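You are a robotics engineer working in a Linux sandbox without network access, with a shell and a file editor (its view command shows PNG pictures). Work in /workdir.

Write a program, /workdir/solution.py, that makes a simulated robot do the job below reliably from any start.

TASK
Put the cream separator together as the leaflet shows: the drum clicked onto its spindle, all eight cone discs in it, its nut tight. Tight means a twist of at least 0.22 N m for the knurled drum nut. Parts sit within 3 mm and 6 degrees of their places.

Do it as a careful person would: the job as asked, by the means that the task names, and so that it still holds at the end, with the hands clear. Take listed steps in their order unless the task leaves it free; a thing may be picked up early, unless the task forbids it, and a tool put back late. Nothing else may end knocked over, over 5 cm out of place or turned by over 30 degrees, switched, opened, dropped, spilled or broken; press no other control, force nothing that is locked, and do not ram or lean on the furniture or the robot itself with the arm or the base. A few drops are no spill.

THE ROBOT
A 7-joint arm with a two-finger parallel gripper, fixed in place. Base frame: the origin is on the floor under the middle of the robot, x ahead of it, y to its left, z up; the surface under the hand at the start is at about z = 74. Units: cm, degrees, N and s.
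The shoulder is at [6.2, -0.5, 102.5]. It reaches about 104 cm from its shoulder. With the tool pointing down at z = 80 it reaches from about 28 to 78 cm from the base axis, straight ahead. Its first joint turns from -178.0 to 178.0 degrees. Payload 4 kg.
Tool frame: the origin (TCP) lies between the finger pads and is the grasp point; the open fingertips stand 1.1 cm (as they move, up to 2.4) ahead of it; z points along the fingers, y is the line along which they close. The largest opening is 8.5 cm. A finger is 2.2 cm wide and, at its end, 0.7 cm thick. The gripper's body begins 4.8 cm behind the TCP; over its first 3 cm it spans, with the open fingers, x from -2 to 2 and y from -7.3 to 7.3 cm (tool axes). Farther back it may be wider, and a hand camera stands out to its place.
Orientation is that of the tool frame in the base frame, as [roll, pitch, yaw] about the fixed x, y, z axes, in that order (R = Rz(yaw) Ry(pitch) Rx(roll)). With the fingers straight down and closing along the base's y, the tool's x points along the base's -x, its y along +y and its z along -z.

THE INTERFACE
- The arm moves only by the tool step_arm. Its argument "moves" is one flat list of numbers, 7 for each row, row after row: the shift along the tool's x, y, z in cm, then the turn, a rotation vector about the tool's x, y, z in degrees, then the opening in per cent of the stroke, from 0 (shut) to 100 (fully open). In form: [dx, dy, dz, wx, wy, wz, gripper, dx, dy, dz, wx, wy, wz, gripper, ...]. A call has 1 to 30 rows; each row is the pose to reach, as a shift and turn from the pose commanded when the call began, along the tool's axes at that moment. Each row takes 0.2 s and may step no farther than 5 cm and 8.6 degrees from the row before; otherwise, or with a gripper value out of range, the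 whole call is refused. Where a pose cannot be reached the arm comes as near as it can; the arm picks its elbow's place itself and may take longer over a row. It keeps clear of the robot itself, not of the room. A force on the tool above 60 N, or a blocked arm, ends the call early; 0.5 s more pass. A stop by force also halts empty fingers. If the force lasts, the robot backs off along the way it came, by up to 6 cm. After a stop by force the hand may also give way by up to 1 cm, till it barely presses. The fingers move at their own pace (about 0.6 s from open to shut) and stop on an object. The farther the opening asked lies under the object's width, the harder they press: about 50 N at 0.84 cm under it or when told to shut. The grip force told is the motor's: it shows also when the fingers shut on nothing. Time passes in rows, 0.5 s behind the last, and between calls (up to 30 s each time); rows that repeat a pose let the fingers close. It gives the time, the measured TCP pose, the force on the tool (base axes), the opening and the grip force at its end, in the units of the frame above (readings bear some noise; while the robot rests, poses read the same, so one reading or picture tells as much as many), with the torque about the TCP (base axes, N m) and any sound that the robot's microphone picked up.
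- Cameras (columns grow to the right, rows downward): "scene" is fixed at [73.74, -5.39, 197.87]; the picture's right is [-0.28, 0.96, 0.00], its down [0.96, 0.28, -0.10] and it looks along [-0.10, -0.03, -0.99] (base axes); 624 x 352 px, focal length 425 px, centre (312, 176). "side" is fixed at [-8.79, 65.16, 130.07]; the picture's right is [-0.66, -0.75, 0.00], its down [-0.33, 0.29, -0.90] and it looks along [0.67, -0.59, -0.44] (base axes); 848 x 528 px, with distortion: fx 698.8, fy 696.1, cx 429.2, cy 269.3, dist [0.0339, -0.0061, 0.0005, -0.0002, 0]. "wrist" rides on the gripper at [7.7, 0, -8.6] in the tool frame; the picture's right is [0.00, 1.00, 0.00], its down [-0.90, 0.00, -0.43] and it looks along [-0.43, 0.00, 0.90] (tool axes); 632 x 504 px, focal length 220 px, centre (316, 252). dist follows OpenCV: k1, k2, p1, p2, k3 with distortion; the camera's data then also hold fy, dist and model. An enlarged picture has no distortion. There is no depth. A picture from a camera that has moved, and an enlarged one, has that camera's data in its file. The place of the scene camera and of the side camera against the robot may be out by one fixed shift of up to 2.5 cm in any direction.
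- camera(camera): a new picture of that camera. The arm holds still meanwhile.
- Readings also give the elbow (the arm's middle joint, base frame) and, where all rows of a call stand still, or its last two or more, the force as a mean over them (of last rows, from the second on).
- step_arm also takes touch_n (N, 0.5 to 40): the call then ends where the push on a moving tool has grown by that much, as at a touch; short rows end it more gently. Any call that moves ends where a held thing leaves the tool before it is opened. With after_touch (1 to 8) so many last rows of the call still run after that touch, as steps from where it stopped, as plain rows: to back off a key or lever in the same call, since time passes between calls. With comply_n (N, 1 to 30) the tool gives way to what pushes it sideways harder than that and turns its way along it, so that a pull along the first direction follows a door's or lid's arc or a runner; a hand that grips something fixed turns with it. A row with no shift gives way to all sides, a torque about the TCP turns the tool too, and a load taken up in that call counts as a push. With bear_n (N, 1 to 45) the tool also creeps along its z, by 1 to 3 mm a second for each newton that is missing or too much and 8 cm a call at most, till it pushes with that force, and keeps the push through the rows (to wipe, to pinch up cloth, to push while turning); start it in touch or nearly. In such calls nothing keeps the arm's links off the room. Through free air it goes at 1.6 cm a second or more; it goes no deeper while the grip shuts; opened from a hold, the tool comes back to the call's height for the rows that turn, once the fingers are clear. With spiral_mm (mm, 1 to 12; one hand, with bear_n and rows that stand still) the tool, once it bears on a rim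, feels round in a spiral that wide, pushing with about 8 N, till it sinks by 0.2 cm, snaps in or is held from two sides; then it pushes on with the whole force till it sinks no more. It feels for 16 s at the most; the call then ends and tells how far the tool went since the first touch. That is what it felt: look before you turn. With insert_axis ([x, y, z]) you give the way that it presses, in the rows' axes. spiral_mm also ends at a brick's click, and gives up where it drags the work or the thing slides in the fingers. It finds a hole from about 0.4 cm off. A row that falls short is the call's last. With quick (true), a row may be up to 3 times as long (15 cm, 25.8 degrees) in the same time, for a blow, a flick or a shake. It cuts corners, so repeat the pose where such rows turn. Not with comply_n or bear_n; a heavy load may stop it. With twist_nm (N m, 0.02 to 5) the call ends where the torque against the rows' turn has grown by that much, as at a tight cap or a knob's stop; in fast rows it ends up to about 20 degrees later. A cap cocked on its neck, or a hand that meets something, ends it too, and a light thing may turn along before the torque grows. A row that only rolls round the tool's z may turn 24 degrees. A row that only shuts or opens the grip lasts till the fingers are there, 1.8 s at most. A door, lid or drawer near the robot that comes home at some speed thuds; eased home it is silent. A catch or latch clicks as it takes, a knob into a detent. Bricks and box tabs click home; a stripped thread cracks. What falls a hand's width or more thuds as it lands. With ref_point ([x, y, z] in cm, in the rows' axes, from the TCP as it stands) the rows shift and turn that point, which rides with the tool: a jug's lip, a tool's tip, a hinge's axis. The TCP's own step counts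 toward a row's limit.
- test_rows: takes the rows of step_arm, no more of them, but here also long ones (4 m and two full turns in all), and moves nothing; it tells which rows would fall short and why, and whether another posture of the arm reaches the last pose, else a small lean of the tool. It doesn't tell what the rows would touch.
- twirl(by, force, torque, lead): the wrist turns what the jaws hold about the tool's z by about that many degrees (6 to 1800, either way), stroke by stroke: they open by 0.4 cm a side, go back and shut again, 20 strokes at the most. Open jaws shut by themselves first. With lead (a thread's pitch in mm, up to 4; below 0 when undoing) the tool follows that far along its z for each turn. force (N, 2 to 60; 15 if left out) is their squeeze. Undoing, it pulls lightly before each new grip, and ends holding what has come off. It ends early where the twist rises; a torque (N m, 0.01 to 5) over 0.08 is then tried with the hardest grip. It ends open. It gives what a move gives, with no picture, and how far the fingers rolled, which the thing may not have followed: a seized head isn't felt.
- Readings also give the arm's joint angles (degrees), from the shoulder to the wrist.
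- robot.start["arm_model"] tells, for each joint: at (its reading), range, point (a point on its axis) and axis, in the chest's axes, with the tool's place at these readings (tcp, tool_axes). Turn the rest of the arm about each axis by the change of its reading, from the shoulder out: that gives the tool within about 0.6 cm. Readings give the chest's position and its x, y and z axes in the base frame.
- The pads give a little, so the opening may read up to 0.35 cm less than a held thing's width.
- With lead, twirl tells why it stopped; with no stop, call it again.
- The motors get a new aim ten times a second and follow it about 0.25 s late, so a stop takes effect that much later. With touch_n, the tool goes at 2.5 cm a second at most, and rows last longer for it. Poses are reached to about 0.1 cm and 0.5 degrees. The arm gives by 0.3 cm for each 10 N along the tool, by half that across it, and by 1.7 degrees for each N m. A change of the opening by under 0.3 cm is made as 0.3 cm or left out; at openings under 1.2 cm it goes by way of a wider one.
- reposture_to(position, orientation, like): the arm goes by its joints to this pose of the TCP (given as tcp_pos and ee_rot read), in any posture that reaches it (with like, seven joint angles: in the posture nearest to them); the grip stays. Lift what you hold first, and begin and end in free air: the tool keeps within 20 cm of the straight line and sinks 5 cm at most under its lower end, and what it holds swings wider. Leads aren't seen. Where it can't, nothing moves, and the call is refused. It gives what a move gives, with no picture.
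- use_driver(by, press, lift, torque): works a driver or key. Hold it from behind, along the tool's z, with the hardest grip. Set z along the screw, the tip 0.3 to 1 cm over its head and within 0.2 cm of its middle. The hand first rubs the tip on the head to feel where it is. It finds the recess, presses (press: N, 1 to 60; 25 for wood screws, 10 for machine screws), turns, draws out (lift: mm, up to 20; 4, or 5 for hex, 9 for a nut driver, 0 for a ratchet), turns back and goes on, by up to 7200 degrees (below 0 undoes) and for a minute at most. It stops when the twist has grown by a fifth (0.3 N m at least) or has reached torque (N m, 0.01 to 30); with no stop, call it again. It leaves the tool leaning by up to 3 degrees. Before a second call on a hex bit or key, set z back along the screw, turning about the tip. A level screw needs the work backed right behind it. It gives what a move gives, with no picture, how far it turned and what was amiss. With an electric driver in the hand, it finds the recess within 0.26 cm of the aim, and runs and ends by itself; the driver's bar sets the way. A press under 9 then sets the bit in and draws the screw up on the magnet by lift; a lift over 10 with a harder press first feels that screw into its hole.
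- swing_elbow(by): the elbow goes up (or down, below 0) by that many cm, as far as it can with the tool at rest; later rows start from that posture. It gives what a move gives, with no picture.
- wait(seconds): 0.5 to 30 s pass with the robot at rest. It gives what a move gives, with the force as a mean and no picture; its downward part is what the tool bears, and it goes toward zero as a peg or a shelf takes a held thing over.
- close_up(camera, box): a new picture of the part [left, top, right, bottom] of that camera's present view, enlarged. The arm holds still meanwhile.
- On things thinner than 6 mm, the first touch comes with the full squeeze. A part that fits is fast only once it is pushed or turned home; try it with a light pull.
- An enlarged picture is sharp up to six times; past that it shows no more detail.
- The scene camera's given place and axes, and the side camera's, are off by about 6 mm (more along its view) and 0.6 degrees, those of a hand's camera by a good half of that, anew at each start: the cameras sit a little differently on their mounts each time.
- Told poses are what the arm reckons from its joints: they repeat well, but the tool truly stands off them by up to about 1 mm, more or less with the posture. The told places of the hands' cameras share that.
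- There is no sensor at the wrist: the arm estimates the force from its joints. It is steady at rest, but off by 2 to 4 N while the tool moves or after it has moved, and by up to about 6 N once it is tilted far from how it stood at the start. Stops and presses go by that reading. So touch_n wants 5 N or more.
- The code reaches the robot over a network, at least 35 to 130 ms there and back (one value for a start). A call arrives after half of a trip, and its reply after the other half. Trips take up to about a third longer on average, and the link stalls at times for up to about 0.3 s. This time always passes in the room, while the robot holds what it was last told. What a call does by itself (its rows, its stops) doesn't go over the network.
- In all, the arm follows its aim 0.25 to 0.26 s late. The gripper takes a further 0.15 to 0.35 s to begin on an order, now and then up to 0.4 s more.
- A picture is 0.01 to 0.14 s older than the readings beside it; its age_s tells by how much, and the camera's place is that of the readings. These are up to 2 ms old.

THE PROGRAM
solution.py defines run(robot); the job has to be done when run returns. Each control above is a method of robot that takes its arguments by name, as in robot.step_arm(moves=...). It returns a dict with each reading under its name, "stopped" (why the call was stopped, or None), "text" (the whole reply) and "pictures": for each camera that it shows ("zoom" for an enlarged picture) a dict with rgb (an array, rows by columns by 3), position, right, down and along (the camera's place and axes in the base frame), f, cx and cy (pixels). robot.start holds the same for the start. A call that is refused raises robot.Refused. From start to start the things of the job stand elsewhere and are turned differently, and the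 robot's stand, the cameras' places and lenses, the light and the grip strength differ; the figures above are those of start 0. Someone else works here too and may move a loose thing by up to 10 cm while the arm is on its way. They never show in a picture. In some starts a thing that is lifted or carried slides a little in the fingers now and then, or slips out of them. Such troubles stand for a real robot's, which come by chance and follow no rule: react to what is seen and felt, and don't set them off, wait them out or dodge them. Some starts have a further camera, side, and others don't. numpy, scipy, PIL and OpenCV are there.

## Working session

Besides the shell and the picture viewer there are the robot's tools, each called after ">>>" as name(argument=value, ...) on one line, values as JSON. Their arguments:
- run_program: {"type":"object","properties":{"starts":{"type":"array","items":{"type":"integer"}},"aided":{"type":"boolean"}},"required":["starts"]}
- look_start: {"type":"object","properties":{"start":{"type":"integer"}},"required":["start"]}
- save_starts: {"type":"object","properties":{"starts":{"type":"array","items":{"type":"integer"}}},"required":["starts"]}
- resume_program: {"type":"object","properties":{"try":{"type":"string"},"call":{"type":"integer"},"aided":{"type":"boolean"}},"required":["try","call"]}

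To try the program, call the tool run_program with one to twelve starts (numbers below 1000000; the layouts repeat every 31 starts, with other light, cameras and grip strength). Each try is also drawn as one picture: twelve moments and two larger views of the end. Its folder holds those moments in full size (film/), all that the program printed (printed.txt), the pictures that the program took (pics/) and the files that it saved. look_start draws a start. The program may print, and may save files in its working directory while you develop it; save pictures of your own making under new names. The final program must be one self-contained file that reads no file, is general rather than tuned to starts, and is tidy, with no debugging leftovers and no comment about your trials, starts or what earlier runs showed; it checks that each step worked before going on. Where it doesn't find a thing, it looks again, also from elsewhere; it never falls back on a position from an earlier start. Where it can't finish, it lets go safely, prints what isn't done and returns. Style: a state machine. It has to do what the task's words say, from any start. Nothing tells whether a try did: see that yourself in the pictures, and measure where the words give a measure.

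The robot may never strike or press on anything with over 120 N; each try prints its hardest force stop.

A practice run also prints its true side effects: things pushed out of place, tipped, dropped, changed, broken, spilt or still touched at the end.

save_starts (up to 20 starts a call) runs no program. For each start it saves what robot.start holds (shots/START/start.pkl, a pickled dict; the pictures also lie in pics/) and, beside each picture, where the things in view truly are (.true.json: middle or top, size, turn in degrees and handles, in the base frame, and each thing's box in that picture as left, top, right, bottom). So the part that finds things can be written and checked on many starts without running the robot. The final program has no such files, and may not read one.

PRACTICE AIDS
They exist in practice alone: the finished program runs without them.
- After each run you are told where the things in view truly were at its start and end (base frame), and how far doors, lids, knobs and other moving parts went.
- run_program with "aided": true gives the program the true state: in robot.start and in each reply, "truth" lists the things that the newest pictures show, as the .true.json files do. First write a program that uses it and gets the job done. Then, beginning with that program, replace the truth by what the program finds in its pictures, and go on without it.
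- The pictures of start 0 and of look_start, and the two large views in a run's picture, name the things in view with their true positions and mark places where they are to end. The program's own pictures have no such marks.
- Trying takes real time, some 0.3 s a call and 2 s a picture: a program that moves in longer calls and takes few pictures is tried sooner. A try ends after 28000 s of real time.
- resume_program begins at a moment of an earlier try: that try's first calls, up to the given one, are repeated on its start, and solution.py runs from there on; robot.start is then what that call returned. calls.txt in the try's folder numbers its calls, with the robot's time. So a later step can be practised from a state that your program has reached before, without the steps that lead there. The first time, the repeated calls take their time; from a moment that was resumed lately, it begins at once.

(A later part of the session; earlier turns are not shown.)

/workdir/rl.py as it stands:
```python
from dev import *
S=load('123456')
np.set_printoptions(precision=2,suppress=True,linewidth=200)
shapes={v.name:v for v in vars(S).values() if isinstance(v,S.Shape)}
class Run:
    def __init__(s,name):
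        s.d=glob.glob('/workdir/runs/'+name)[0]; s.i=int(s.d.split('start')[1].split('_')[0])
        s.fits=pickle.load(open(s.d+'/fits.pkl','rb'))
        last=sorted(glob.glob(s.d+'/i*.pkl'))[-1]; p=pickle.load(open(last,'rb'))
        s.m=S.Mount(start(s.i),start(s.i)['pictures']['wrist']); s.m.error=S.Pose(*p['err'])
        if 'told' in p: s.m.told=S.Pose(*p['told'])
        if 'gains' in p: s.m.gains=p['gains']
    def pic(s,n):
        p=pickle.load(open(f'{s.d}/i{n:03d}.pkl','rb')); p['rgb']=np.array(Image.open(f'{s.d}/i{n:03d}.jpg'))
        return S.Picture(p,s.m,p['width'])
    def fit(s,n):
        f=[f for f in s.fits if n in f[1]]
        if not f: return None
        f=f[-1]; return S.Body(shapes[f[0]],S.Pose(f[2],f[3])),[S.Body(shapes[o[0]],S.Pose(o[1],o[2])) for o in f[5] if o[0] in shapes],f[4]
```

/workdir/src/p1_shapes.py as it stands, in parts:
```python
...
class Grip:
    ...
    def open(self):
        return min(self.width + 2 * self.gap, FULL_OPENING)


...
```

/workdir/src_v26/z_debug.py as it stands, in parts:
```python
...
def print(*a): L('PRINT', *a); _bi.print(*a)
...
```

>>> run_program(starts=[200,201,202,203,204,205,206,207,208,209,210,211])

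```text
start 200: the program ran to its end; ended at 1106 s after 513 calls; force stops 0; side effects: none; picture: runs/034_start200/film.png
truly, at the start (base frame, cm): rubber ring middle [64.9, 47.2, 76.0], turned -70.0 degrees; cone disc middle [45.3, 51.3, 77.1], turned -70.0 degrees; cone disc middle [48.2, 43.3, 77.1], turned -70.0 degrees; cone disc middle [51.1, 35.3, 77.1], turned -70.0 degrees; cone disc middle [54.0, 27.3, 77.1], turned -70.0 degrees; cone disc middle [53.3, 54.2, 77.1], turned -70.0 degrees; cone disc middle [56.2, 46.2, 77.1], turned -70.0 degrees; cone disc middle [59.1, 38.2, 77.1], turned -70.0 degrees; cone disc middle [62.0, 30.2, 77.1], turned -70.0 degrees; necked disc middle [61.3, 57.1, 77.8], turned -70.0 degrees; drum hood middle [44.1, -8.3, 78.4], turned 74.0 degrees; milk spout middle [71.5, 3.1, 78.2], turned 54.0 degrees; cream spout middle [72.1, -21.1, 75.8], turned 175.0 degrees; float chamber middle [52.0, -21.8, 75.9], turned -92.0 degrees; float middle [45.4, 16.9, 75.1], turned -119.0 degrees; milk tank middle [50.6, -44.6, 78.2], turned -111.0 degrees
truly, at the end (base frame, cm): rubber ring middle [58.4, 12.3, 82.8], turned -178.0 degrees; cone disc middle [58.4, 12.2, 87.8], turned -98.0 degrees; cone disc middle [58.4, 12.2, 86.6], turned -96.0 degrees; cone disc middle [58.4, 12.2, 85.3], turned -86.0 degrees; cone disc middle [58.4, 12.2, 84.1], turned -85.0 degrees; cone disc middle [58.4, 12.2, 88.4], turned -98.0 degrees; cone disc middle [58.4, 12.2, 87.2], turned -99.0 degrees; cone disc middle [58.4, 12.2, 85.9], turned -86.0 degrees; cone disc middle [58.4, 12.2, 84.7], turned -86.0 degrees; necked disc middle [58.4, 12.2, 89.7], turned -98.0 degrees; drum hood middle [58.4, 12.2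, 87.4], turned 104.0 degrees; milk spout middle [57.4, 13.9, 87.7], turned -148.0 degrees; cream spout middle [57.5, 10.5, 92.9], turned -28.0 degrees; float chamber middle [58.4, 12.2, 95.8], turned -47.0 degrees; float middle [58.4, 12.2, 95.3], turned 121.0 degrees; milk tank middle [58.4, 12.2, 101.1], turned -36.0 degrees

start 201: the program ran to its end; ended at 1286 s after 608 calls; force stops 0; side effects: none; picture: runs/034_start201/film.png
truly, at the start (base frame, cm): rubber ring middle [72.4, 36.6, 76.0], turned -101.0 degrees; cone disc middle [57.6, 50.1, 77.1], turned -101.0 degrees; cone disc middle [56.1, 41.7, 77.1], turned -101.0 degrees; cone disc middle [54.5, 33.4, 77.1], turned -101.0 degrees; cone disc middle [53.0, 25.0, 77.1], turned -101.0 degrees; cone disc middle [66.0, 48.6, 77.1], turned -101.0 degrees; cone disc middle [64.4, 40.2, 77.1], turned -101.0 degrees; cone disc middle [62.9, 31.8, 77.1], turned -101.0 degrees; cone disc middle [61.3, 23.5, 77.1], turned -101.0 degrees; necked disc middle [74.3, 47.0, 77.8], turned -101.0 degrees; drum hood middle [50.6, -15.1, 78.4], turned -167.0 degrees; milk spout middle [74.9, 7.3, 78.2], turned -101.0 degrees; cream spout middle [74.0, -20.8, 75.8], turned 93.0 degrees; float chamber middle [46.0, -30.2, 75.9], turned -81.0 degrees; float middle [38.7, 27.6, 75.1], turned 3.0 degrees; milk tank middle [60.3, -49.5, 78.2], turned -174.0 degrees
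truly, at the end (base frame, cm): rubber ring middle [58.4, 7.1, 82.8], turned -142.0 degrees; cone disc middle [58.4, 7.2, 88.4], turned -145.0 degrees; cone disc middle [58.3, 7.2, 87.2], turned -130.0 degrees; cone disc middle [58.4, 7.2, 86.0], turned -130.0 degrees; cone disc middle [58.4, 7.2, 84.8], turned -133.0 degrees; cone disc middle [58.4, 7.2, 87.8], turned -131.0 degrees; cone disc middle [58.4, 7.2, 86.6], turned -130.0 degrees; cone disc middle [58.4, 7.2, 85.4], turned -100.0 degrees; cone disc middle [58.4, 7.2, 84.1], turned -118.0 degrees; necked disc middle [58.4, 7.2, 89.8], turned -130.0 degrees; drum hood middle [58.4, 7.1, 87.4], turned -137.0 degrees; milk spout middle [57.5, 8.9, 87.7], turned -150.0 degrees; cream spout middle [57.5, 5.5, 92.9], turned -30.0 degrees; float chamber middle [58.4, 7.2, 95.8], turned -36.0 degrees; float middle [58.4, 7.2, 95.3], turned -27.0 degrees; milk tank middle [58.4, 7.3, 101.1], turned -173.0 degrees
carry: the arm was stopped: stopped in row 9: the held thing left the tool; the commanded pose is now the measured one

start 202: the program ran to its end; ended at 1593 s after 701 calls; force stops 0; side effects: none; picture: runs/034_start202/film.png
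truly, at the start (base frame, cm): rubber ring middle [54.1, 36.6, 76.0], turned -81.0 degrees; cone disc middle [35.7, 44.4, 77.1], turned -81.0 degrees; cone disc middle [37.0, 36.0, 77.1], turned -81.0 degrees; cone disc middle [38.3, 27.6, 77.1], turned -81.0 degrees; cone disc middle [39.6, 19.2, 77.1], turned -81.0 degrees; cone disc middle [44.1, 45.7, 77.1], turned -81.0 degrees; cone disc middle [45.4, 37.3, 77.1], turned -81.0 degrees; cone disc middle [46.7, 28.9, 77.1], turned -81.0 degrees; cone disc middle [48.0, 20.5, 77.1], turned -81.0 degrees; necked disc middle [52.5, 47.0, 77.8], turned -81.0 degrees; drum hood middle [33.8, -18.7, 78.4], turned -24.0 degrees; milk spout middle [53.0, -16.3, 78.2], turned -90.0 degrees; cream spout middle [63.2, -33.6, 75.8], turned 78.0 degrees; float chamber middle [36.6, -32.5, 75.9], turned -95.0 degrees; float middle [60.4, 6.7, 75.1], turned -155.0 degrees; milk tank middle [52.2, -50.8, 78.2], turned -88.0 degrees
truly, at the end (base frame, cm): rubber ring middle [48.4, 2.2, 82.8], turned -78.0 degrees; cone disc middle [48.4, 2.2, 88.3], turned -123.0 degrees; cone disc middle [48.4, 2.2, 87.1], turned -123.0 degrees; cone disc middle [48.4, 2.2, 85.9], turned -61.0 degrees; cone disc middle [48.4, 2.2, 84.7], turned -92.0 degrees; cone disc middle [48.4, 2.2, 87.7], turned -123.0 degrees; cone disc middle [48.4, 2.2, 86.5], turned -118.0 degrees; cone disc middle [48.4, 2.2, 85.3], turned 173.0 degrees; cone disc middle [48.4, 2.2, 84.1], turned -95.0 degrees; necked disc middle [48.4, 2.2, 89.7], turned -110.0 degrees; drum hood middle [48.4, 2.2, 87.4], turned 21.0 degrees; milk spout middle [47.4, 3.8, 87.7], turned -149.0 degrees; cream spout middle [47.4, 0.6, 92.9], turned -34.0 degrees; float chamber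 middle [48.5, 2.2, 95.8], turned -50.0 degrees; float middle [48.5, 2.2, 95.3], turned -125.0 degrees; milk tank middle [48.4, 2.2, 101.1], turned -56.0 degrees
approach: the drum base is not where it was
carry: the arm was stopped: stopped in row 9: the held thing left the tool; the commanded pose is now the measured one
carry: the arm was stopped: stopped in row 7: the held thing left the tool; the commanded pose is now the measured one

start 203: the program ran to its end; ended at 1201 s after 563 calls; force stops 0; side effects: none; picture: runs/034_start203/film.png
truly, at the start (base frame, cm): rubber ring middle [74.3, 32.8, 76.0], turned -85.0 degrees; cone disc middle [56.4, 41.8, 77.1], turned -85.0 degrees; cone disc middle [57.2, 33.3, 77.1], turned -85.0 degrees; cone disc middle [57.9, 24.9, 77.1], turned -85.0 degrees; cone disc middle [58.7, 16.4, 77.1], turned -85.0 degrees; cone disc middle [64.9, 42.5, 77.1], turned -85.0 degrees; cone disc middle [65.6, 34.1, 77.1], turned -85.0 degrees; cone disc middle [66.4, 25.6, 77.1], turned -85.0 degrees; cone disc middle [67.1, 17.1, 77.1], turned -85.0 degrees; necked disc middle [73.4, 43.3, 77.8], turned -85.0 degrees; drum hood middle [44.0, -18.4, 78.4], turned -91.0 degrees; milk spout middle [62.4, -16.1, 78.2], turned -91.0 degrees; cream spout middle [71.5, -33.7, 75.8], turned 80.0 degrees; float chamber middle [47.0, -33.0, 75.9], turned -88.0 degrees; float middle [70.4, -0.7, 75.1], turned 102.0 degrees; milk tank middle [60.6, -53.4, 78.2], turned 6.0 degrees
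truly, at the end (base frame, cm): rubber ring middle [58.4, 2.3, 82.8], turned 153.0 degrees; cone disc middle [58.4, 2.2, 87.8], turned -113.0 degrees; cone disc middle [58.4, 2.2, 86.6], turned -113.0 degrees; cone disc middle [58.4, 2.1, 85.3], turned -100.0 degrees; cone disc middle [58.4, 2.2, 84.1], turned -40.0 degrees; cone disc middle [58.4, 2.2, 88.4], turned -113.0 degrees; cone disc middle [58.4, 2.2, 87.2], turned -113.0 degrees; cone disc middle [58.4, 2.1, 85.9], turned -100.0 degrees; cone disc middle [58.4, 2.1, 84.7], turned -102.0 degrees; necked disc middle [58.4, 2.2, 89.7], turned -114.0 degrees; drum hood middle [58.4, 2.2, 87.4], turned -61.0 degrees; milk spout middle [57.5, 3.8, 87.7], turned -150.0 degrees; cream spout middle [57.4, 0.5, 92.9], turned -30.0 degrees; float chamber middle [58.5, 2.2, 95.8], turned -58.0 degrees; float middle [58.5, 2.2, 95.3], turned 163.0 degrees; milk tank middle [58.5, 2.2, 101.1], turned 94.0 degrees
approach: the milk spout is not where it should be

start 204: the program ran to its end; ended at 1185 s after 561 calls; force stops 0; side effects: none; picture: runs/034_start204/film.png
truly, at the start (base frame, cm): rubber ring middle [60.3, 37.4, 76.0], turned -80.0 degrees; cone disc middle [41.7, 44.8, 77.1], turned -80.0 degrees; cone disc middle [43.3, 36.4, 77.1], turned -80.0 degrees; cone disc middle [44.8, 28.1, 77.1], turned -80.0 degrees; cone disc middle [46.3, 19.7, 77.1], turned -80.0 degrees; cone disc middle [50.1, 46.3, 77.1], turned -80.0 degrees; cone disc middle [51.6, 37.9, 77.1], turned -80.0 degrees; cone disc middle [53.1, 29.6, 77.1], turned -80.0 degrees; cone disc middle [54.7, 21.2, 77.1], turned -80.0 degrees; necked disc middle [58.5, 47.8, 77.8], turned -80.0 degrees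; drum hood middle [53.8, -13.0, 78.4], turned 98.0 degrees; milk spout middle [71.9, -9.8, 78.2], turned 124.0 degrees; cream spout middle [75.4, -33.6, 75.8], turned 52.0 degrees; float chamber middle [45.6, -29.8, 75.9], turned -69.0 degrees; float middle [72.6, 19.7, 75.1], turned 107.0 degrees; milk tank middle [52.1, -52.6, 78.2], turned -88.0 degrees
truly, at the end (base frame, cm): rubber ring middle [58.4, 2.1, 82.8], turned -152.0 degrees; cone disc middle [58.4, 2.2, 88.4], turned -140.0 degrees; cone disc middle [58.4, 2.2, 87.1], turned -124.0 degrees; cone disc middle [58.4, 2.2, 86.0], turned -124.0 degrees; cone disc middle [58.4, 2.2, 84.7], turned -110.0 degrees; cone disc middle [58.4, 2.2, 87.7], turned 176.0 degrees; cone disc middle [58.4, 2.2, 86.6], turned -124.0 degrees; cone disc middle [58.4, 2.2, 85.3], turned -110.0 degrees; cone disc middle [58.4, 2.2, 84.1], turned -110.0 degrees; necked disc middle [58.4, 2.2, 89.7], turned -140.0 degrees; drum hood middle [58.4, 2.2, 87.4], turned 112.0 degrees; milk spout middle [57.4, 3.9, 87.7], turned -151.0 degrees; cream spout middle [57.4, 0.6, 92.9], turned -32.0 degrees; float chamber middle [58.4, 2.2, 95.8], turned -25.0 degrees; float middle [58.4, 2.2, 95.3], turned 96.0 degrees; milk tank middle [58.4, 2.1, 101.1], turned -14.0 degrees
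grasp: the arm was stopped: stopped in row 5: the held thing left the tool; the commanded pose is now the measured one

start 205: the program ran to its end; ended at 1155 s after 535 calls; force stops 0; side effects: none; picture: runs/034_start205/film.png
truly, at the start (base frame, cm): rubber ring middle [67.6, 26.6, 76.0], turned -91.0 degrees; cone disc middle [50.8, 37.5, 77.1], turned -91.0 degrees; cone disc middle [50.6, 29.0, 77.1], turned -91.0 degrees; cone disc middle [50.5, 20.5, 77.1], turned -91.0 degrees; cone disc middle [50.3, 12.0, 77.1], turned -91.0 degrees; cone disc middle [59.3, 37.3, 77.1], turned -91.0 degrees; cone disc middle [59.1, 28.8, 77.1], turned -91.0 degrees; cone disc middle [59.0, 20.3, 77.1], turned -91.0 degrees; cone disc middle [58.8, 11.8, 77.1], turned -91.0 degrees; necked disc middle [67.8, 37.1, 77.8], turned -91.0 degrees; drum hood middle [56.5, -27.5, 78.4], turned 124.0 degrees; milk spout middle [82.5, -22.0, 78.2], turned 74.0 degrees; cream spout middle [68.4, -41.6, 75.8], turned -89.0 degrees; float chamber middle [44.4, -45.4, 75.9], turned -102.0 degrees; float middle [70.3, -0.1, 75.1], turned 2.0 degrees; milk tank middle [74.2, -63.2, 78.2], turned -120.0 degrees
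truly, at the end (base frame, cm): rubber ring middle [58.4, -7.9, 82.8], turned -164.0 degrees; cone disc middle [58.4, -7.8, 88.4], turned -137.0 degrees; cone disc middle [58.4, -7.8, 87.1], turned -121.0 degrees; cone disc middle [58.4, -7.8, 86.0], turned -121.0 degrees; cone disc middle [58.4, -7.8, 84.7], turned -105.0 degrees; cone disc middle [58.4, -7.8, 87.8], turned -122.0 degrees; cone disc middle [58.4, -7.8, 86.6], turned -121.0 degrees; cone disc middle [58.4, -7.8, 85.3], turned -105.0 degrees; cone disc middle [58.4, -7.8, 84.1], turned -106.0 degrees; necked disc middle [58.4, -7.8, 89.8], turned -122.0 degrees; drum hood middle [58.5, -7.8, 87.4], turned 154.0 degrees; milk spout middle [57.5, -6.1, 87.7], turned -150.0 degrees; cream spout middle [57.5, -9.5, 92.9], turned -29.0 degrees; float chamber middle [58.5, -7.9, 95.8], turned -57.0 degrees; float middle [58.5, -7.8, 95.3], turned 2.0 degrees; milk tank middle [58.5, -7.8, 101.1], turned -74.0 degrees

start 206: the program ran to its end; ended at 1229 s after 574 calls; force stops 0; side effects: none; picture: runs/034_start206/film.png
truly, at the start (base frame, cm): rubber ring middle [65.7, 38.7, 76.0], turned -76.0 degrees; cone disc middle [46.7, 44.7, 77.1], turned -76.0 degrees; cone disc middle [48.8, 36.5, 77.1], turned -76.0 degrees; cone disc middle [50.9, 28.3, 77.1], turned -76.0 degrees; cone disc middle [52.9, 20.0, 77.1], turned -76.0 degrees; cone disc middle [54.9, 46.8, 77.1], turned -76.0 degrees; cone disc middle [57.0, 38.6, 77.1], turned -76.0 degrees; cone disc middle [59.1, 30.4, 77.1], turned -76.0 degrees; cone disc middle [61.2, 22.1, 77.1], turned -76.0 degrees; necked disc middle [63.1, 48.9, 77.8], turned -76.0 degrees; drum hood middle [42.5, -3.9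, 78.4], turned -149.0 degrees; milk spout middle [63.0, -16.3, 78.2], turned -90.0 degrees; cream spout middle [74.1, -32.3, 75.8], turned 94.0 degrees; float chamber middle [47.7, -33.1, 75.9], turned -88.0 degrees; float middle [48.8, 9.9, 75.1], turned -124.0 degrees; milk tank middle [61.1, -51.4, 78.2], turned -89.0 degrees
truly, at the end (base frame, cm): rubber ring middle [58.4, 2.2, 82.8], turned 162.0 degrees; cone disc middle [58.4, 2.2, 87.7], turned -117.0 degrees; cone disc middle [58.4, 2.2, 86.5], turned -115.0 degrees; cone disc middle [58.4, 2.2, 85.3], turned -105.0 degrees; cone disc middle [58.4, 2.2, 84.1], turned -105.0 degrees; cone disc middle [58.4, 2.2, 88.3], turned -118.0 degrees; cone disc middle [58.4, 2.2, 87.1], turned -117.0 degrees; cone disc middle [58.4, 2.2, 85.9], turned -106.0 degrees; cone disc middle [58.4, 2.2, 84.7], turned -105.0 degrees; necked disc middle [58.4, 2.2, 89.7], turned -118.0 degrees; drum hood middle [58.5, 2.1, 87.4], turned -149.0 degrees; milk spout middle [57.4, 3.8, 87.7], turned -149.0 degrees; cream spout middle [57.5, 0.5, 92.9], turned -30.0 degrees; float chamber middle [58.5, 2.2, 95.8], turned -43.0 degrees; float middle [58.5, 2.2, 95.3], turned 146.0 degrees; milk tank middle [58.5, 2.2, 101.1], turned -74.0 degrees

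start 207: the program ran to its end; ended at 1220 s after 569 calls; force stops 0; side effects: none; picture: runs/034_start207/film.png
truly, at the start (base frame, cm): rubber ring middle [62.9, 28.8, 76.0], turned -100.0 degrees; cone disc middle [48.0, 42.2, 77.1], turned -100.0 degrees; cone disc middle [46.5, 33.9, 77.1], turned -100.0 degrees; cone disc middle [45.0, 25.5, 77.1], turned -100.0 degrees; cone disc middle [43.5, 17.1, 77.1], turned -100.0 degrees; cone disc middle [56.4, 40.7, 77.1], turned -100.0 degrees; cone disc middle [54.9, 32.4, 77.1], turned -100.0 degrees; cone disc middle [53.4, 24.0, 77.1], turned -100.0 degrees; cone disc middle [51.9, 15.6, 77.1], turned -100.0 degrees; necked disc middle [64.7, 39.2, 77.8], turned -100.0 degrees; drum hood middle [37.2, -18.2, 78.4], turned -120.0 degrees; milk spout middle [59.8, -10.8, 78.2], turned -109.0 degrees; cream spout middle [69.5, -34.5, 75.8], turned 92.0 degrees; float chamber middle [38.6, -33.6, 75.9], turned -91.0 degrees; float middle [33.8, 43.2, 75.1], turned -123.0 degrees; milk tank middle [45.0, -52.3, 78.2], turned -87.0 degrees
truly, at the end (base frame, cm): rubber ring middle [48.5, 2.2, 82.8], turned -67.0 degrees; cone disc middle [48.4, 2.2, 88.4], turned -145.0 degrees; cone disc middle [48.4, 2.2, 87.2], turned -130.0 degrees; cone disc middle [48.4, 2.2, 86.0], turned -130.0 degrees; cone disc middle [48.4, 2.2, 84.8], turned -116.0 degrees; cone disc middle [48.4, 2.2, 87.8], turned -130.0 degrees; cone disc middle [48.4, 2.2, 86.6], turned -130.0 degrees; cone disc middle [48.4, 2.2, 85.4], turned -115.0 degrees; cone disc middle [48.4, 2.2, 84.1], turned -129.0 degrees; necked disc middle [48.4, 2.2, 89.8], turned -131.0 degrees; drum hood middle [48.3,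 2.2, 87.4], turned -90.0 degrees; milk spout middle [47.6, 3.9, 87.7], turned -153.0 degrees; cream spout middle [47.5, 0.5, 92.9], turned -30.0 degrees; float chamber middle [48.5, 2.2, 95.8], turned -45.0 degrees; float middle [48.4, 2.2, 95.3], turned -168.0 degrees; milk tank middle [48.5, 2.1, 101.1], turned -42.0 degrees
approach: the drum nut is not where it should be

start 208: the program ran to its end; ended at 1216 s after 555 calls; force stops 0; side effects: none; picture: runs/034_start208/film.png
truly, at the start (base frame, cm): rubber ring middle [53.4, 42.9, 76.0], turned -90.0 degrees; cone disc middle [36.4, 53.5, 77.1], turned -90.0 degrees; cone disc middle [36.4, 45.0, 77.1], turned -90.0 degrees; cone disc middle [36.4, 36.5, 77.1], turned -90.0 degrees; cone disc middle [36.4, 28.0, 77.1], turned -90.0 degrees; cone disc middle [44.9, 53.5, 77.1], turned -90.0 degrees; cone disc middle [44.9, 45.0, 77.1], turned -90.0 degrees; cone disc middle [44.9, 36.5, 77.1], turned -90.0 degrees; cone disc middle [44.9, 28.0, 77.1], turned -90.0 degrees; necked disc middle [53.4, 53.4, 77.8], turned -90.0 degrees; drum hood middle [34.8, 12.4, 78.4], turned 86.0 degrees; milk spout middle [64.4, 3.9, 78.2], turned 13.0 degrees; cream spout middle [70.7, -17.9, 75.8], turned -65.0 degrees; float chamber middle [39.7, -21.9, 75.9], turned -93.0 degrees; float middle [64.9, 50.1, 75.1], turned 124.0 degrees; milk tank middle [52.6, -42.5, 78.2], turned 170.0 degrees
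truly, at the end (base frame, cm): rubber ring middle [48.5, 12.3, 82.7], turned -55.0 degrees; cone disc middle [48.4, 12.2, 88.4], turned -135.0 degrees; cone disc middle [48.4, 12.2, 87.2], turned -134.0 degrees; cone disc middle [48.4, 12.2, 86.0], turned -118.0 degrees; cone disc middle [48.4, 12.2, 84.8], turned -118.0 degrees; cone disc middle [48.4, 12.2, 87.8], turned -133.0 degrees; cone disc middle [48.4, 12.2, 86.5], turned -118.0 degrees; cone disc middle [48.4, 12.2, 85.4], turned -118.0 degrees; cone disc middle [48.4, 12.2, 84.1], turned -105.0 degrees; necked disc middle [48.4, 12.2, 89.8], turned -120.0 degrees; drum hood middle [48.3, 12.1, 87.4], turned 71.0 degrees; milk spout middle [47.6, 13.9, 87.7], turned -153.0 degrees; cream spout middle [47.4, 10.6, 92.9], turned -33.0 degrees; float chamber middle [48.4, 12.2, 95.8], turned -32.0 degrees; float middle [48.5, 12.2, 95.3], turned 94.0 degrees; milk tank middle [48.5, 12.3, 101.1], turned -130.0 degrees

start 209: the program ran to its end; ended at 1261 s after 594 calls; force stops 0; side effects: none; picture: runs/034_start209/film.png
truly, at the start (base frame, cm): rubber ring middle [68.4, 27.9, 76.0], turned -90.0 degrees; cone disc middle [51.4, 38.5, 77.1], turned -90.0 degrees; cone disc middle [51.4, 30.0, 77.1], turned -90.0 degrees; cone disc middle [51.4, 21.5, 77.1], turned -90.0 degrees; cone disc middle [51.4, 13.0, 77.1], turned -90.0 degrees; cone disc middle [59.9, 38.5, 77.1], turned -90.0 degrees; cone disc middle [59.9, 30.0, 77.1], turned -90.0 degrees; cone disc middle [59.9, 21.5, 77.1], turned -90.0 degrees; cone disc middle [59.9, 13.0, 77.1], turned -90.0 degrees; necked disc middle [68.4, 38.4, 77.8], turned -90.0 degrees; drum hood middle [48.0, -19.5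, 78.4], turned -50.0 degrees; milk spout middle [78.9, -7.7, 78.2], turned -29.0 degrees; cream spout middle [83.5, -29.1, 75.8], turned 90.0 degrees; float chamber middle [50.9, -40.1, 75.9], turned -82.0 degrees; float middle [78.6, 35.1, 75.1], turned 122.0 degrees; milk tank middle [53.4, -57.9, 78.2], turned -89.0 degrees
truly, at the end (base frame, cm): rubber ring middle [63.4, -2.9, 82.8], turned -179.0 degrees; cone disc middle [63.4, -2.8, 88.4], turned -135.0 degrees; cone disc middle [63.4, -2.8, 87.1], turned -116.0 degrees; cone disc middle [63.4, -2.8, 86.0], turned -115.0 degrees; cone disc middle [63.4, -2.8, 84.7], turned -104.0 degrees; cone disc middle [63.4, -2.8, 87.7], turned -116.0 degrees; cone disc middle [63.4, -2.8, 86.5], turned -115.0 degrees; cone disc middle [63.4, -2.8, 85.3], turned -102.0 degrees; cone disc middle [63.4, -2.8, 84.1], turned -104.0 degrees; necked disc middle [63.4, -2.8, 89.8], turned -120.0 degrees; drum hood middle [63.3, -2.8, 87.4], turned -20.0 degrees; milk spout middle [62.4, -1.1, 87.7], turned -149.0 degrees; cream spout middle [62.4, -4.4, 92.9], turned -31.0 degrees; float chamber middle [63.4, -2.8, 95.8], turned -51.0 degrees; float middle [63.4, -2.8, 95.3], turned 93.0 degrees; milk tank middle [63.4, -2.8, 101.1], turned -74.0 degrees
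carry: a place is out of reach

start 210: the program ran to its end; ended at 1167 s after 552 calls; force stops 0; side effects: none; picture: runs/034_start210/film.png
truly, at the start (base frame, cm): rubber ring middle [68.4, 42.5, 76.0], turned -83.0 degrees; cone disc middle [50.2, 50.9, 77.1], turned -83.0 degrees; cone disc middle [51.3, 42.4, 77.1], turned -83.0 degrees; cone disc middle [52.4, 34.0, 77.1], turned -83.0 degrees; cone disc middle [53.4, 25.6, 77.1], turned -83.0 degrees; cone disc middle [58.7, 51.9, 77.1], turned -83.0 degrees; cone disc middle [59.7, 43.5, 77.1], turned -83.0 degrees; cone disc middle [60.8, 35.0, 77.1], turned -83.0 degrees; cone disc middle [61.8, 26.6, 77.1], turned -83.0 degrees; necked disc middle [67.1, 53.0, 77.8], turned -83.0 degrees; drum hood middle [49.5, -5.5, 78.4], turned 166.0 degrees; milk spout middle [77.2, 1.2, 78.2], turned 104.0 degrees; cream spout middle [66.3, -21.7, 75.8], turned -122.0 degrees; float chamber middle [36.5, -28.8, 75.9], turned 29.0 degrees; float middle [60.9, 5.0, 75.1], turned -140.0 degrees; milk tank middle [57.4, -43.6, 78.2], turned 0.0 degrees
truly, at the end (base frame, cm): rubber ring middle [53.5, 12.2, 82.8], turned 94.0 degrees; cone disc middle [53.4, 12.2, 87.8], turned -126.0 degrees; cone disc middle [53.4, 12.2, 86.5], turned -114.0 degrees; cone disc middle [53.4, 12.2, 85.4], turned -112.0 degrees; cone disc middle [53.4, 12.2, 84.1], turned -126.0 degrees; cone disc middle [53.4, 12.2, 88.4], turned -111.0 degrees; cone disc middle [53.4, 12.2, 87.1], turned -114.0 degrees; cone disc middle [53.4, 12.2, 86.0], turned -114.0 degrees; cone disc middle [53.4, 12.2, 84.7], turned -96.0 degrees; necked disc middle [53.4, 12.2, 89.8], turned -111.0 degrees; drum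 hood middle [53.4, 12.3, 87.4], turned -179.0 degrees; milk spout middle [52.5, 13.9, 87.7], turned -151.0 degrees; cream spout middle [52.4, 10.6, 92.9], turned -31.0 degrees; float chamber middle [53.4, 12.2, 95.8], turned 88.0 degrees; milk tank middle [53.4, 12.2, 101.1], turned 60.0 degrees; tap peg middle [53.4, 12.2, 101.8], turned -98.0 degrees

start 211: the program ran to its end; ended at 1977 s after 835 calls; force stops 0; side effects: none; picture: runs/034_start211/film.png
truly, at the start (base frame, cm): rubber ring middle [68.4, 27.9, 76.0], turned -90.0 degrees; cone disc middle [51.4, 38.4, 77.1], turned -90.0 degrees; cone disc middle [51.4, 29.9, 77.1], turned -90.0 degrees; cone disc middle [51.4, 21.4, 77.1], turned -90.0 degrees; cone disc middle [51.4, 12.9, 77.1], turned -90.0 degrees; cone disc middle [59.9, 38.4, 77.1], turned -90.0 degrees; cone disc middle [59.9, 29.9, 77.1], turned -90.0 degrees; cone disc middle [59.9, 21.4, 77.1], turned -90.0 degrees; cone disc middle [59.9, 12.9, 77.1], turned -90.0 degrees; necked disc middle [68.4, 38.4, 77.8], turned -90.0 degrees; drum hood middle [58.6, -21.7, 78.4], turned -64.0 degrees; milk spout middle [83.0, -7.2, 78.2], turned 50.0 degrees; cream spout middle [86.3, -34.8, 75.8], turned 58.0 degrees; float chamber middle [55.2, -37.3, 75.9], turned -96.0 degrees; float middle [76.6, 9.8, 75.1], turned 116.0 degrees; milk tank middle [64.6, -56.4, 78.2], turned -97.0 degrees
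truly, at the end (base frame, cm): rubber ring middle [63.3, -2.9, 82.8], turned -176.0 degrees; cone disc middle [63.4, -2.8, 88.4], turned -137.0 degrees; cone disc middle [63.4, -2.8, 87.2], turned 48.0 degrees; cone disc middle [63.4, -2.8, 85.9], turned -124.0 degrees; cone disc middle [63.4, -2.8, 84.7], turned -104.0 degrees; cone disc middle [63.4, -2.8, 87.8], turned -121.0 degrees; cone disc middle [63.4, -2.8, 86.5], turned -124.0 degrees; cone disc middle [63.4, -2.8, 85.3], turned -104.0 degrees; cone disc middle [63.4, -2.8, 84.1], turned -104.0 degrees; necked disc middle [63.4, -2.8, 89.8], turned -121.0 degrees; drum hood middle [63.4, -2.8, 87.4], turned -34.0 degrees; milk spout middle [62.4, -1.2, 87.7], turned -150.0 degrees; cream spout middle [62.4, -4.5, 92.9], turned -30.0 degrees; float chamber middle [63.4, -2.8, 95.8], turned -67.0 degrees; float middle [63.5, -2.7, 95.3], turned 102.0 degrees; milk tank middle [63.5, -2.8, 101.1], turned -98.0 degrees
grasp: the drum base does not sit right in the fingers
carry: the arm was stopped: stopped in row 16: the held thing left the tool; the commanded pose is now the measured one
check: the cone disc is not where it was put
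approach: the milk spout is not where it should be
carry: a place is out of reach
check: the cream spout does not sit right
```

```bash
cd /workdir && md5sum solution.py && ls runs/034_start200 runs/034_start200/film | head -40; for d in runs/034_start*; do echo "== $d"; cat $d/printed.txt; done; head -20 runs/034_start200/calls.txt; cat ends.py | head -40
```

```text
fa193850767911efc8c30b2755323823  solution.py
runs/034_start200:
calls.txt
film
film.png
pics
printed.txt
solution.py

runs/034_start200/film:
00_0s.png
01_39s.png
02_106s.png
03_147s.png
04_185s.png
05_259s.png
06_327s.png
07_454s.png
08_564s.png
09_701s.png
10_998s.png
11_1106s.png
== runs/034_start200
== runs/034_start201
carry: the arm was stopped: stopped in row 9: the held thing left the tool; the commanded pose is now the measured one
== runs/034_start202
approach: the drum base is not where it was
carry: the arm was stopped: stopped in row 9: the held thing left the tool; the commanded pose is now the measured one
carry: the arm was stopped: stopped in row 7: the held thing left the tool; the commanded pose is now the measured one
== runs/034_start203
approach: the milk spout is not where it should be
== runs/034_start204
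grasp: the arm was stopped: stopped in row 5: the held thing left the tool; the commanded pose is now the measured one
== runs/034_start205
== runs/034_start206
== runs/034_start207
approach: the drum nut is not where it should be
== runs/034_start208
== runs/034_start209
carry: a place is out of reach
== runs/034_start210
== runs/034_start211
grasp: the drum base does not sit right in the fingers
carry: the arm was stopped: stopped in row 16: the held thing left the tool; the commanded pose is now the measured one
check: the cone disc is not where it was put
approach: the milk spout is not where it should be
carry: a place is out of reach
check: the cream spout does not sit right
1 1.1 s wait
2 1.1 s camera
3 1.9 s step_arm
4 12.1 s reposture_to
5 13.4 s step_arm
6 13.4 s close_up
7 15.8 s step_arm
8 15.8 s close_up
9 17.4 s step_arm
10 17.4 s close_up
11 19.0 s step_arm
12 19.1 s close_up
13 20.6 s step_arm
14 20.6 s close_up
15 29.9 s step_arm
16 30.9 s step_arm
17 30.9 s close_up
18 34.7 s step_arm
19 34.8 s close_up
20 39.3 s step_arm
"""ends.py RUNGLOB : the last wrist and scene views"""
from rl import *
import sys
ims=[];L=[]
for d in sorted(glob.glob('/workdir/runs/'+sys.argv[1])):
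    if len(sys.argv)>2 and d.split('start')[1] not in sys.argv[2:]: continue
    im=np.array(Image.open(d+'/film.png').convert('RGB')); ims.append(im[600:1000]); L.append(d.split('/')[-1])
Image.fromarray(np.concatenate(ims)).save('v/a.png')
```

View /workdir/runs/034_start211/film.png

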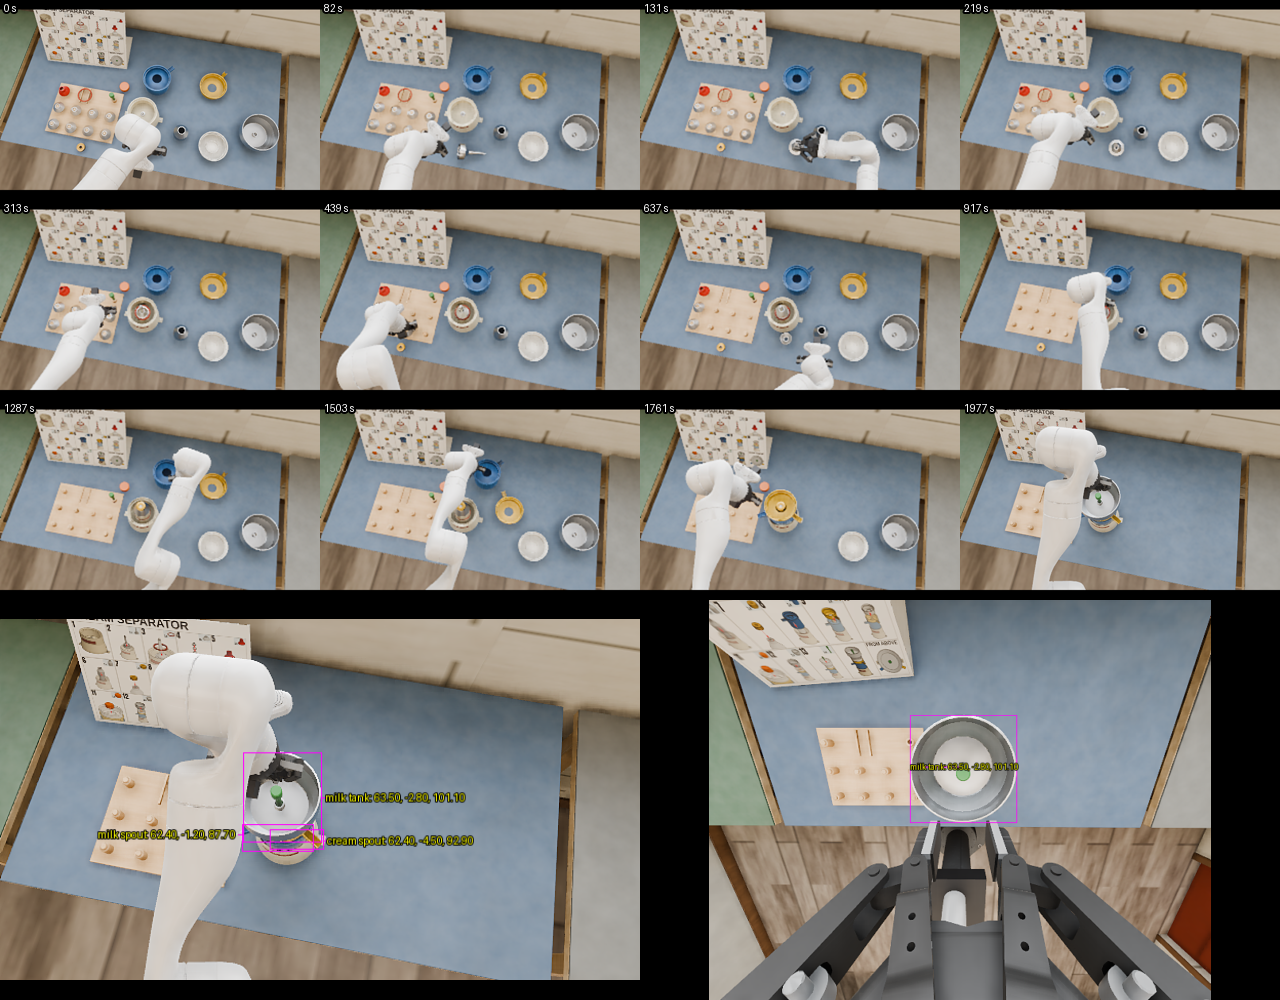

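```bash
cd /workdir && sed -n 1,75p runs/034_start211/calls.txt | tr '\n' ';'; echo; ls runs/034_start211/pics | head -60 | tr '\n' ' '; echo; python3 - <<'E'
import glob, numpy as np
from PIL import Image, ImageDraw
ims=[]
for d in sorted(glob.glob('runs/034_start*')):
    im=Image.open(d+'/film.png').convert('RGB')
    a=im.crop((0,610,640,990)).resize((400,238)); b=im.crop((860,660,1070,870)).resize((238,238))
    t=Image.new('RGB',(638,238)); t.paste(a,(0,0)); t.paste(b,(400,0)); ImageDraw.Draw(t).text((4,4),d[-3:],fill=(255,0,0)); ims.append(np.array(t))
rows=[np.concatenate(ims[i:i+2],1) for i in range(0,12,2)]
Image.fromarray(np.concatenate(rows)).save('v/ends034.png')
E
```

```text
1 1.1 s wait;2 1.2 s camera;3 12.4 s reposture_to;4 13.7 s step_arm;5 13.8 s close_up;6 16.2 s step_arm;7 16.3 s close_up;8 17.9 s step_arm;9 18.0 s close_up;10 19.8 s step_arm;11 19.9 s close_up;12 21.5 s step_arm;13 21.6 s close_up;14 30.1 s step_arm;15 31.1 s step_arm;16 31.2 s close_up;17 35.6 s step_arm;18 35.7 s close_up;19 40.1 s step_arm;20 40.2 s close_up;21 44.0 s step_arm;22 44.1 s close_up;23 47.6 s step_arm;24 47.7 s close_up;25 81.9 s step_arm;26 82.0 s close_up;27 85.4 s step_arm;28 85.5 s close_up;29 88.7 s step_arm;30 88.8 s close_up;31 98.8 s step_arm;32 98.9 s close_up;33 103.1 s step_arm;34 103.2 s close_up;35 105.8 s step_arm;36 105.9 s close_up;37 107.5 s step_arm;38 109.3 s step_arm;39 110.1 s step_arm;40 111.7 s step_arm;41 113.3 s step_arm;42 114.4 s wait;43 114.5 s close_up;44 121.4 s step_arm;45 123.0 s step_arm;46 124.1 s wait;47 124.2 s close_up;48 125.4 s step_arm;49 126.2 s step_arm;50 127.0 s step_arm;51 131.2 s step_arm;52 132.7 s step_arm;53 133.8 s step_arm;54 134.0 s close_up;55 141.3 s step_arm;56 144.5 s step_arm;57 144.6 s close_up;58 146.3 s step_arm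;59 146.4 s close_up;60 148.8 s step_arm;61 148.9 s close_up;62 150.6 s step_arm;63 152.4 s step_arm;64 153.2 s step_arm;65 154.6 s step_arm;66 156.2 s step_arm;67 157.3 s wait;68 157.4 s close_up;69 160.7 s step_arm;70 162.1 s step_arm;71 170.0 s step_arm;72 173.5 s reposture_to;73 174.8 s step_arm;74 174.9 s close_up;75 176.7 s step_arm;
000_scene.json 000_scene.png 000_side.json 000_side.png 000_wrist.json 000_wrist.png 002_wrist.json 002_wrist.png 006_zoom.json 006_zoom.png 008_zoom.json 008_zoom.png 011_zoom.json 011_zoom.png 013_zoom.json 013_zoom.png 015_zoom.json 015_zoom.png 019_zoom.json 019_zoom.png 022_zoom.json 022_zoom.png 024_zoom.json 024_zoom.png 027_zoom.json 027_zoom.png 029_zoom.json 029_zoom.png 032_zoom.json 032_zoom.png 034_zoom.json 034_zoom.png 037_zoom.json 037_zoom.png 040_zoom.json 040_zoom.png 042_zoom.json 042_zoom.png 045_zoom.json 045_zoom.png 053_zoom.json 053_zoom.png 058_zoom.json 058_zoom.png 066_zoom.json 066_zoom.png 070_zoom.json 070_zoom.png 072_zoom.json 072_zoom.png 075_zoom.json 075_zoom.png 083_zoom.json 083_zoom.png 090_zoom.json 090_zoom.png 092_zoom.json 092_zoom.png 095_zoom.json 095_zoom.png 
```

View /workdir/v/ends034.png

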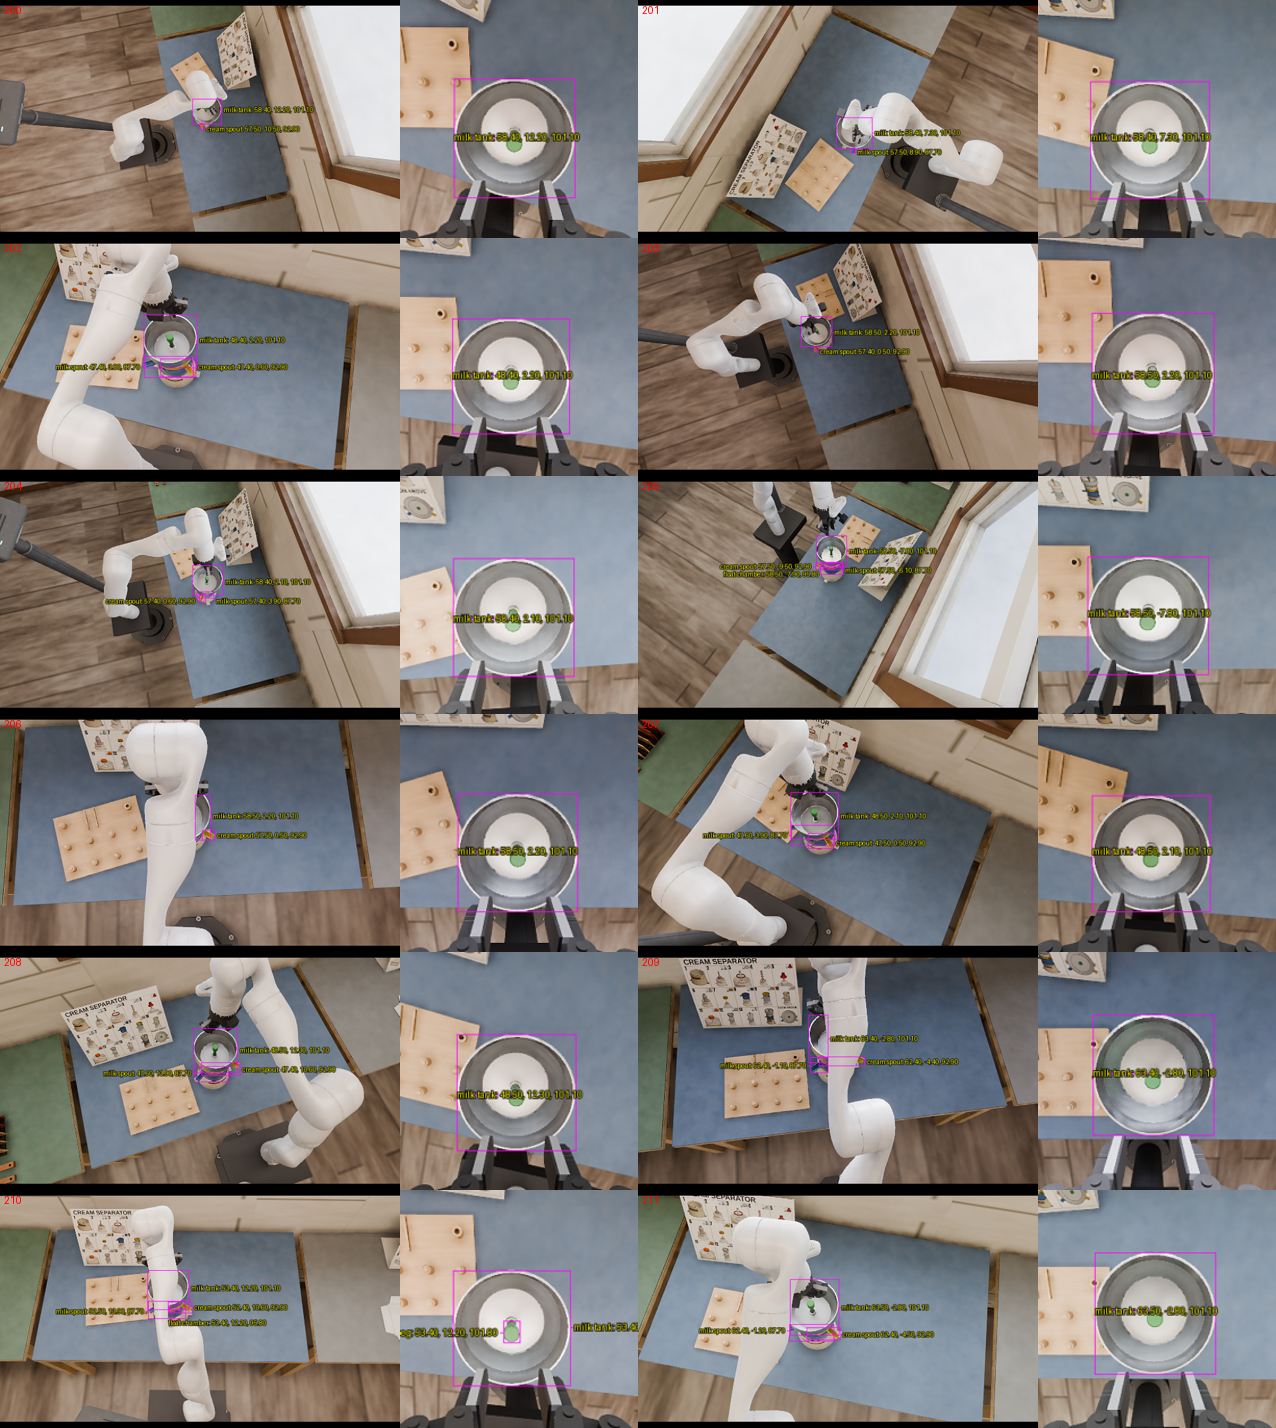

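```bash
cd /workdir && python3 - <<'E'
import glob, numpy as np, os
from PIL import Image, ImageDraw
tiles=[]
for d in sorted(glob.glob('runs/034_start*')):
    calls=[l.split() for l in open(d+'/calls.txt')]
    names=[c[3] for c in calls]
    pics=sorted(glob.glob(d+'/pics/*_zoom.png'), key=lambda p:int(os.path.basename(p).split('_')[0]))
    ups=[i for i,n in enumerate(names) if n=='close_up']
    assert len(ups)==len(pics),(len(ups),len(pics))
    tw=[i for i,n in enumerate(names) if n=='twirl']
    k=next(j for j,i in enumerate(ups) if i>tw[-1])
    t=[float(calls[i][1])-float(calls[i-1][1]) for i in tw]
    print(d[-3:], 'twirls',len(tw),'durations',np.round(t,1).tolist())
    for p,l in ((pics[k],'nut'),(pics[-1],'last')):
        im=Image.open(p).convert('RGB').resize((212,169)); ImageDraw.Draw(im).text((3,3),d[-3:]+' '+l,fill=(255,0,0)); tiles.append(np.array(im))
rows=[np.concatenate(tiles[i:i+6],1) for i in range(0,24,6)]
Image.fromarray(np.concatenate(rows)).save('v/nut034.png')
d='runs/034_start210'
pics=sorted(glob.glob(d+'/pics/*_zoom.png'), key=lambda p:int(os.path.basename(p).split('_')[0]))[-24:]
tiles=[]
for p in pics:
    im=Image.open(p).convert('RGB').resize((212,169)); ImageDraw.Draw(im).text((3,3),os.path.basename(p)[:4],fill=(255,0,0)); tiles.append(np.array(im))
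Image.fromarray(np.concatenate([np.concatenate(tiles[i:i+6],1) for i in range(0,24,6)])).save('v/float210.png')
E
```

```text
200 twirls 14 durations [8.2, 8.6, 8.3, 8.3, 8.3, 8.3, 8.3, 8.7, 8.6, 8.6, 8.7, 8.3, 16.1, 12.7]
201 twirls 14 durations [8.0, 8.3, 8.7, 8.6, 8.9, 8.5, 8.3, 8.6, 8.3, 8.6, 8.3, 8.3, 15.8, 12.3]
202 twirls 14 durations [8.3, 8.4, 8.4, 8.4, 8.7, 8.4, 8.4, 8.4, 8.4, 9.0, 8.4, 8.7, 15.9, 13.3]
203 twirls 14 durations [8.0, 8.6, 8.6, 8.7, 8.3, 8.6, 8.6, 8.5, 8.3, 8.6, 8.3, 8.7, 16.9, 12.5]
204 twirls 14 durations [8.0, 8.2, 8.3, 8.3, 8.6, 8.3, 8.6, 8.3, 8.3, 8.6, 8.6, 8.9, 16.0, 12.0]
205 twirls 14 durations [8.0, 8.6, 8.4, 8.6, 8.6, 8.4, 8.4, 8.3, 8.7, 8.4, 8.8, 8.7, 16.0, 13.2]
206 twirls 14 durations [8.0, 8.3, 8.6, 8.6, 8.9, 8.3, 8.3, 8.6, 8.3, 8.6, 8.3, 8.9, 16.0, 12.6]
207 twirls 14 durations [8.3, 8.3, 8.6, 8.7, 8.4, 8.7, 8.7, 8.7, 8.3, 8.4, 8.6, 8.3, 15.9, 12.6]
208 twirls 14 durations [8.1, 8.4, 8.4, 8.4, 8.6, 8.7, 8.6, 9.0, 8.4, 8.7, 8.4, 8.4, 16.6, 13.1]
209 twirls 14 durations [8.0, 8.3, 8.5, 9.1, 8.3, 8.7, 8.4, 8.6, 8.6, 8.3, 8.6, 8.5, 16.4, 12.8]
210 twirls 14 durations [8.0, 8.3, 8.3, 8.3, 8.6, 8.3, 8.6, 8.6, 8.3, 8.7, 8.3, 8.6, 16.6, 12.9]
211 twirls 14 durations [8.0, 8.7, 8.3, 8.7, 8.3, 8.4, 8.6, 8.9, 8.4, 8.9, 8.7, 8.8, 16.5, 13.5]
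```

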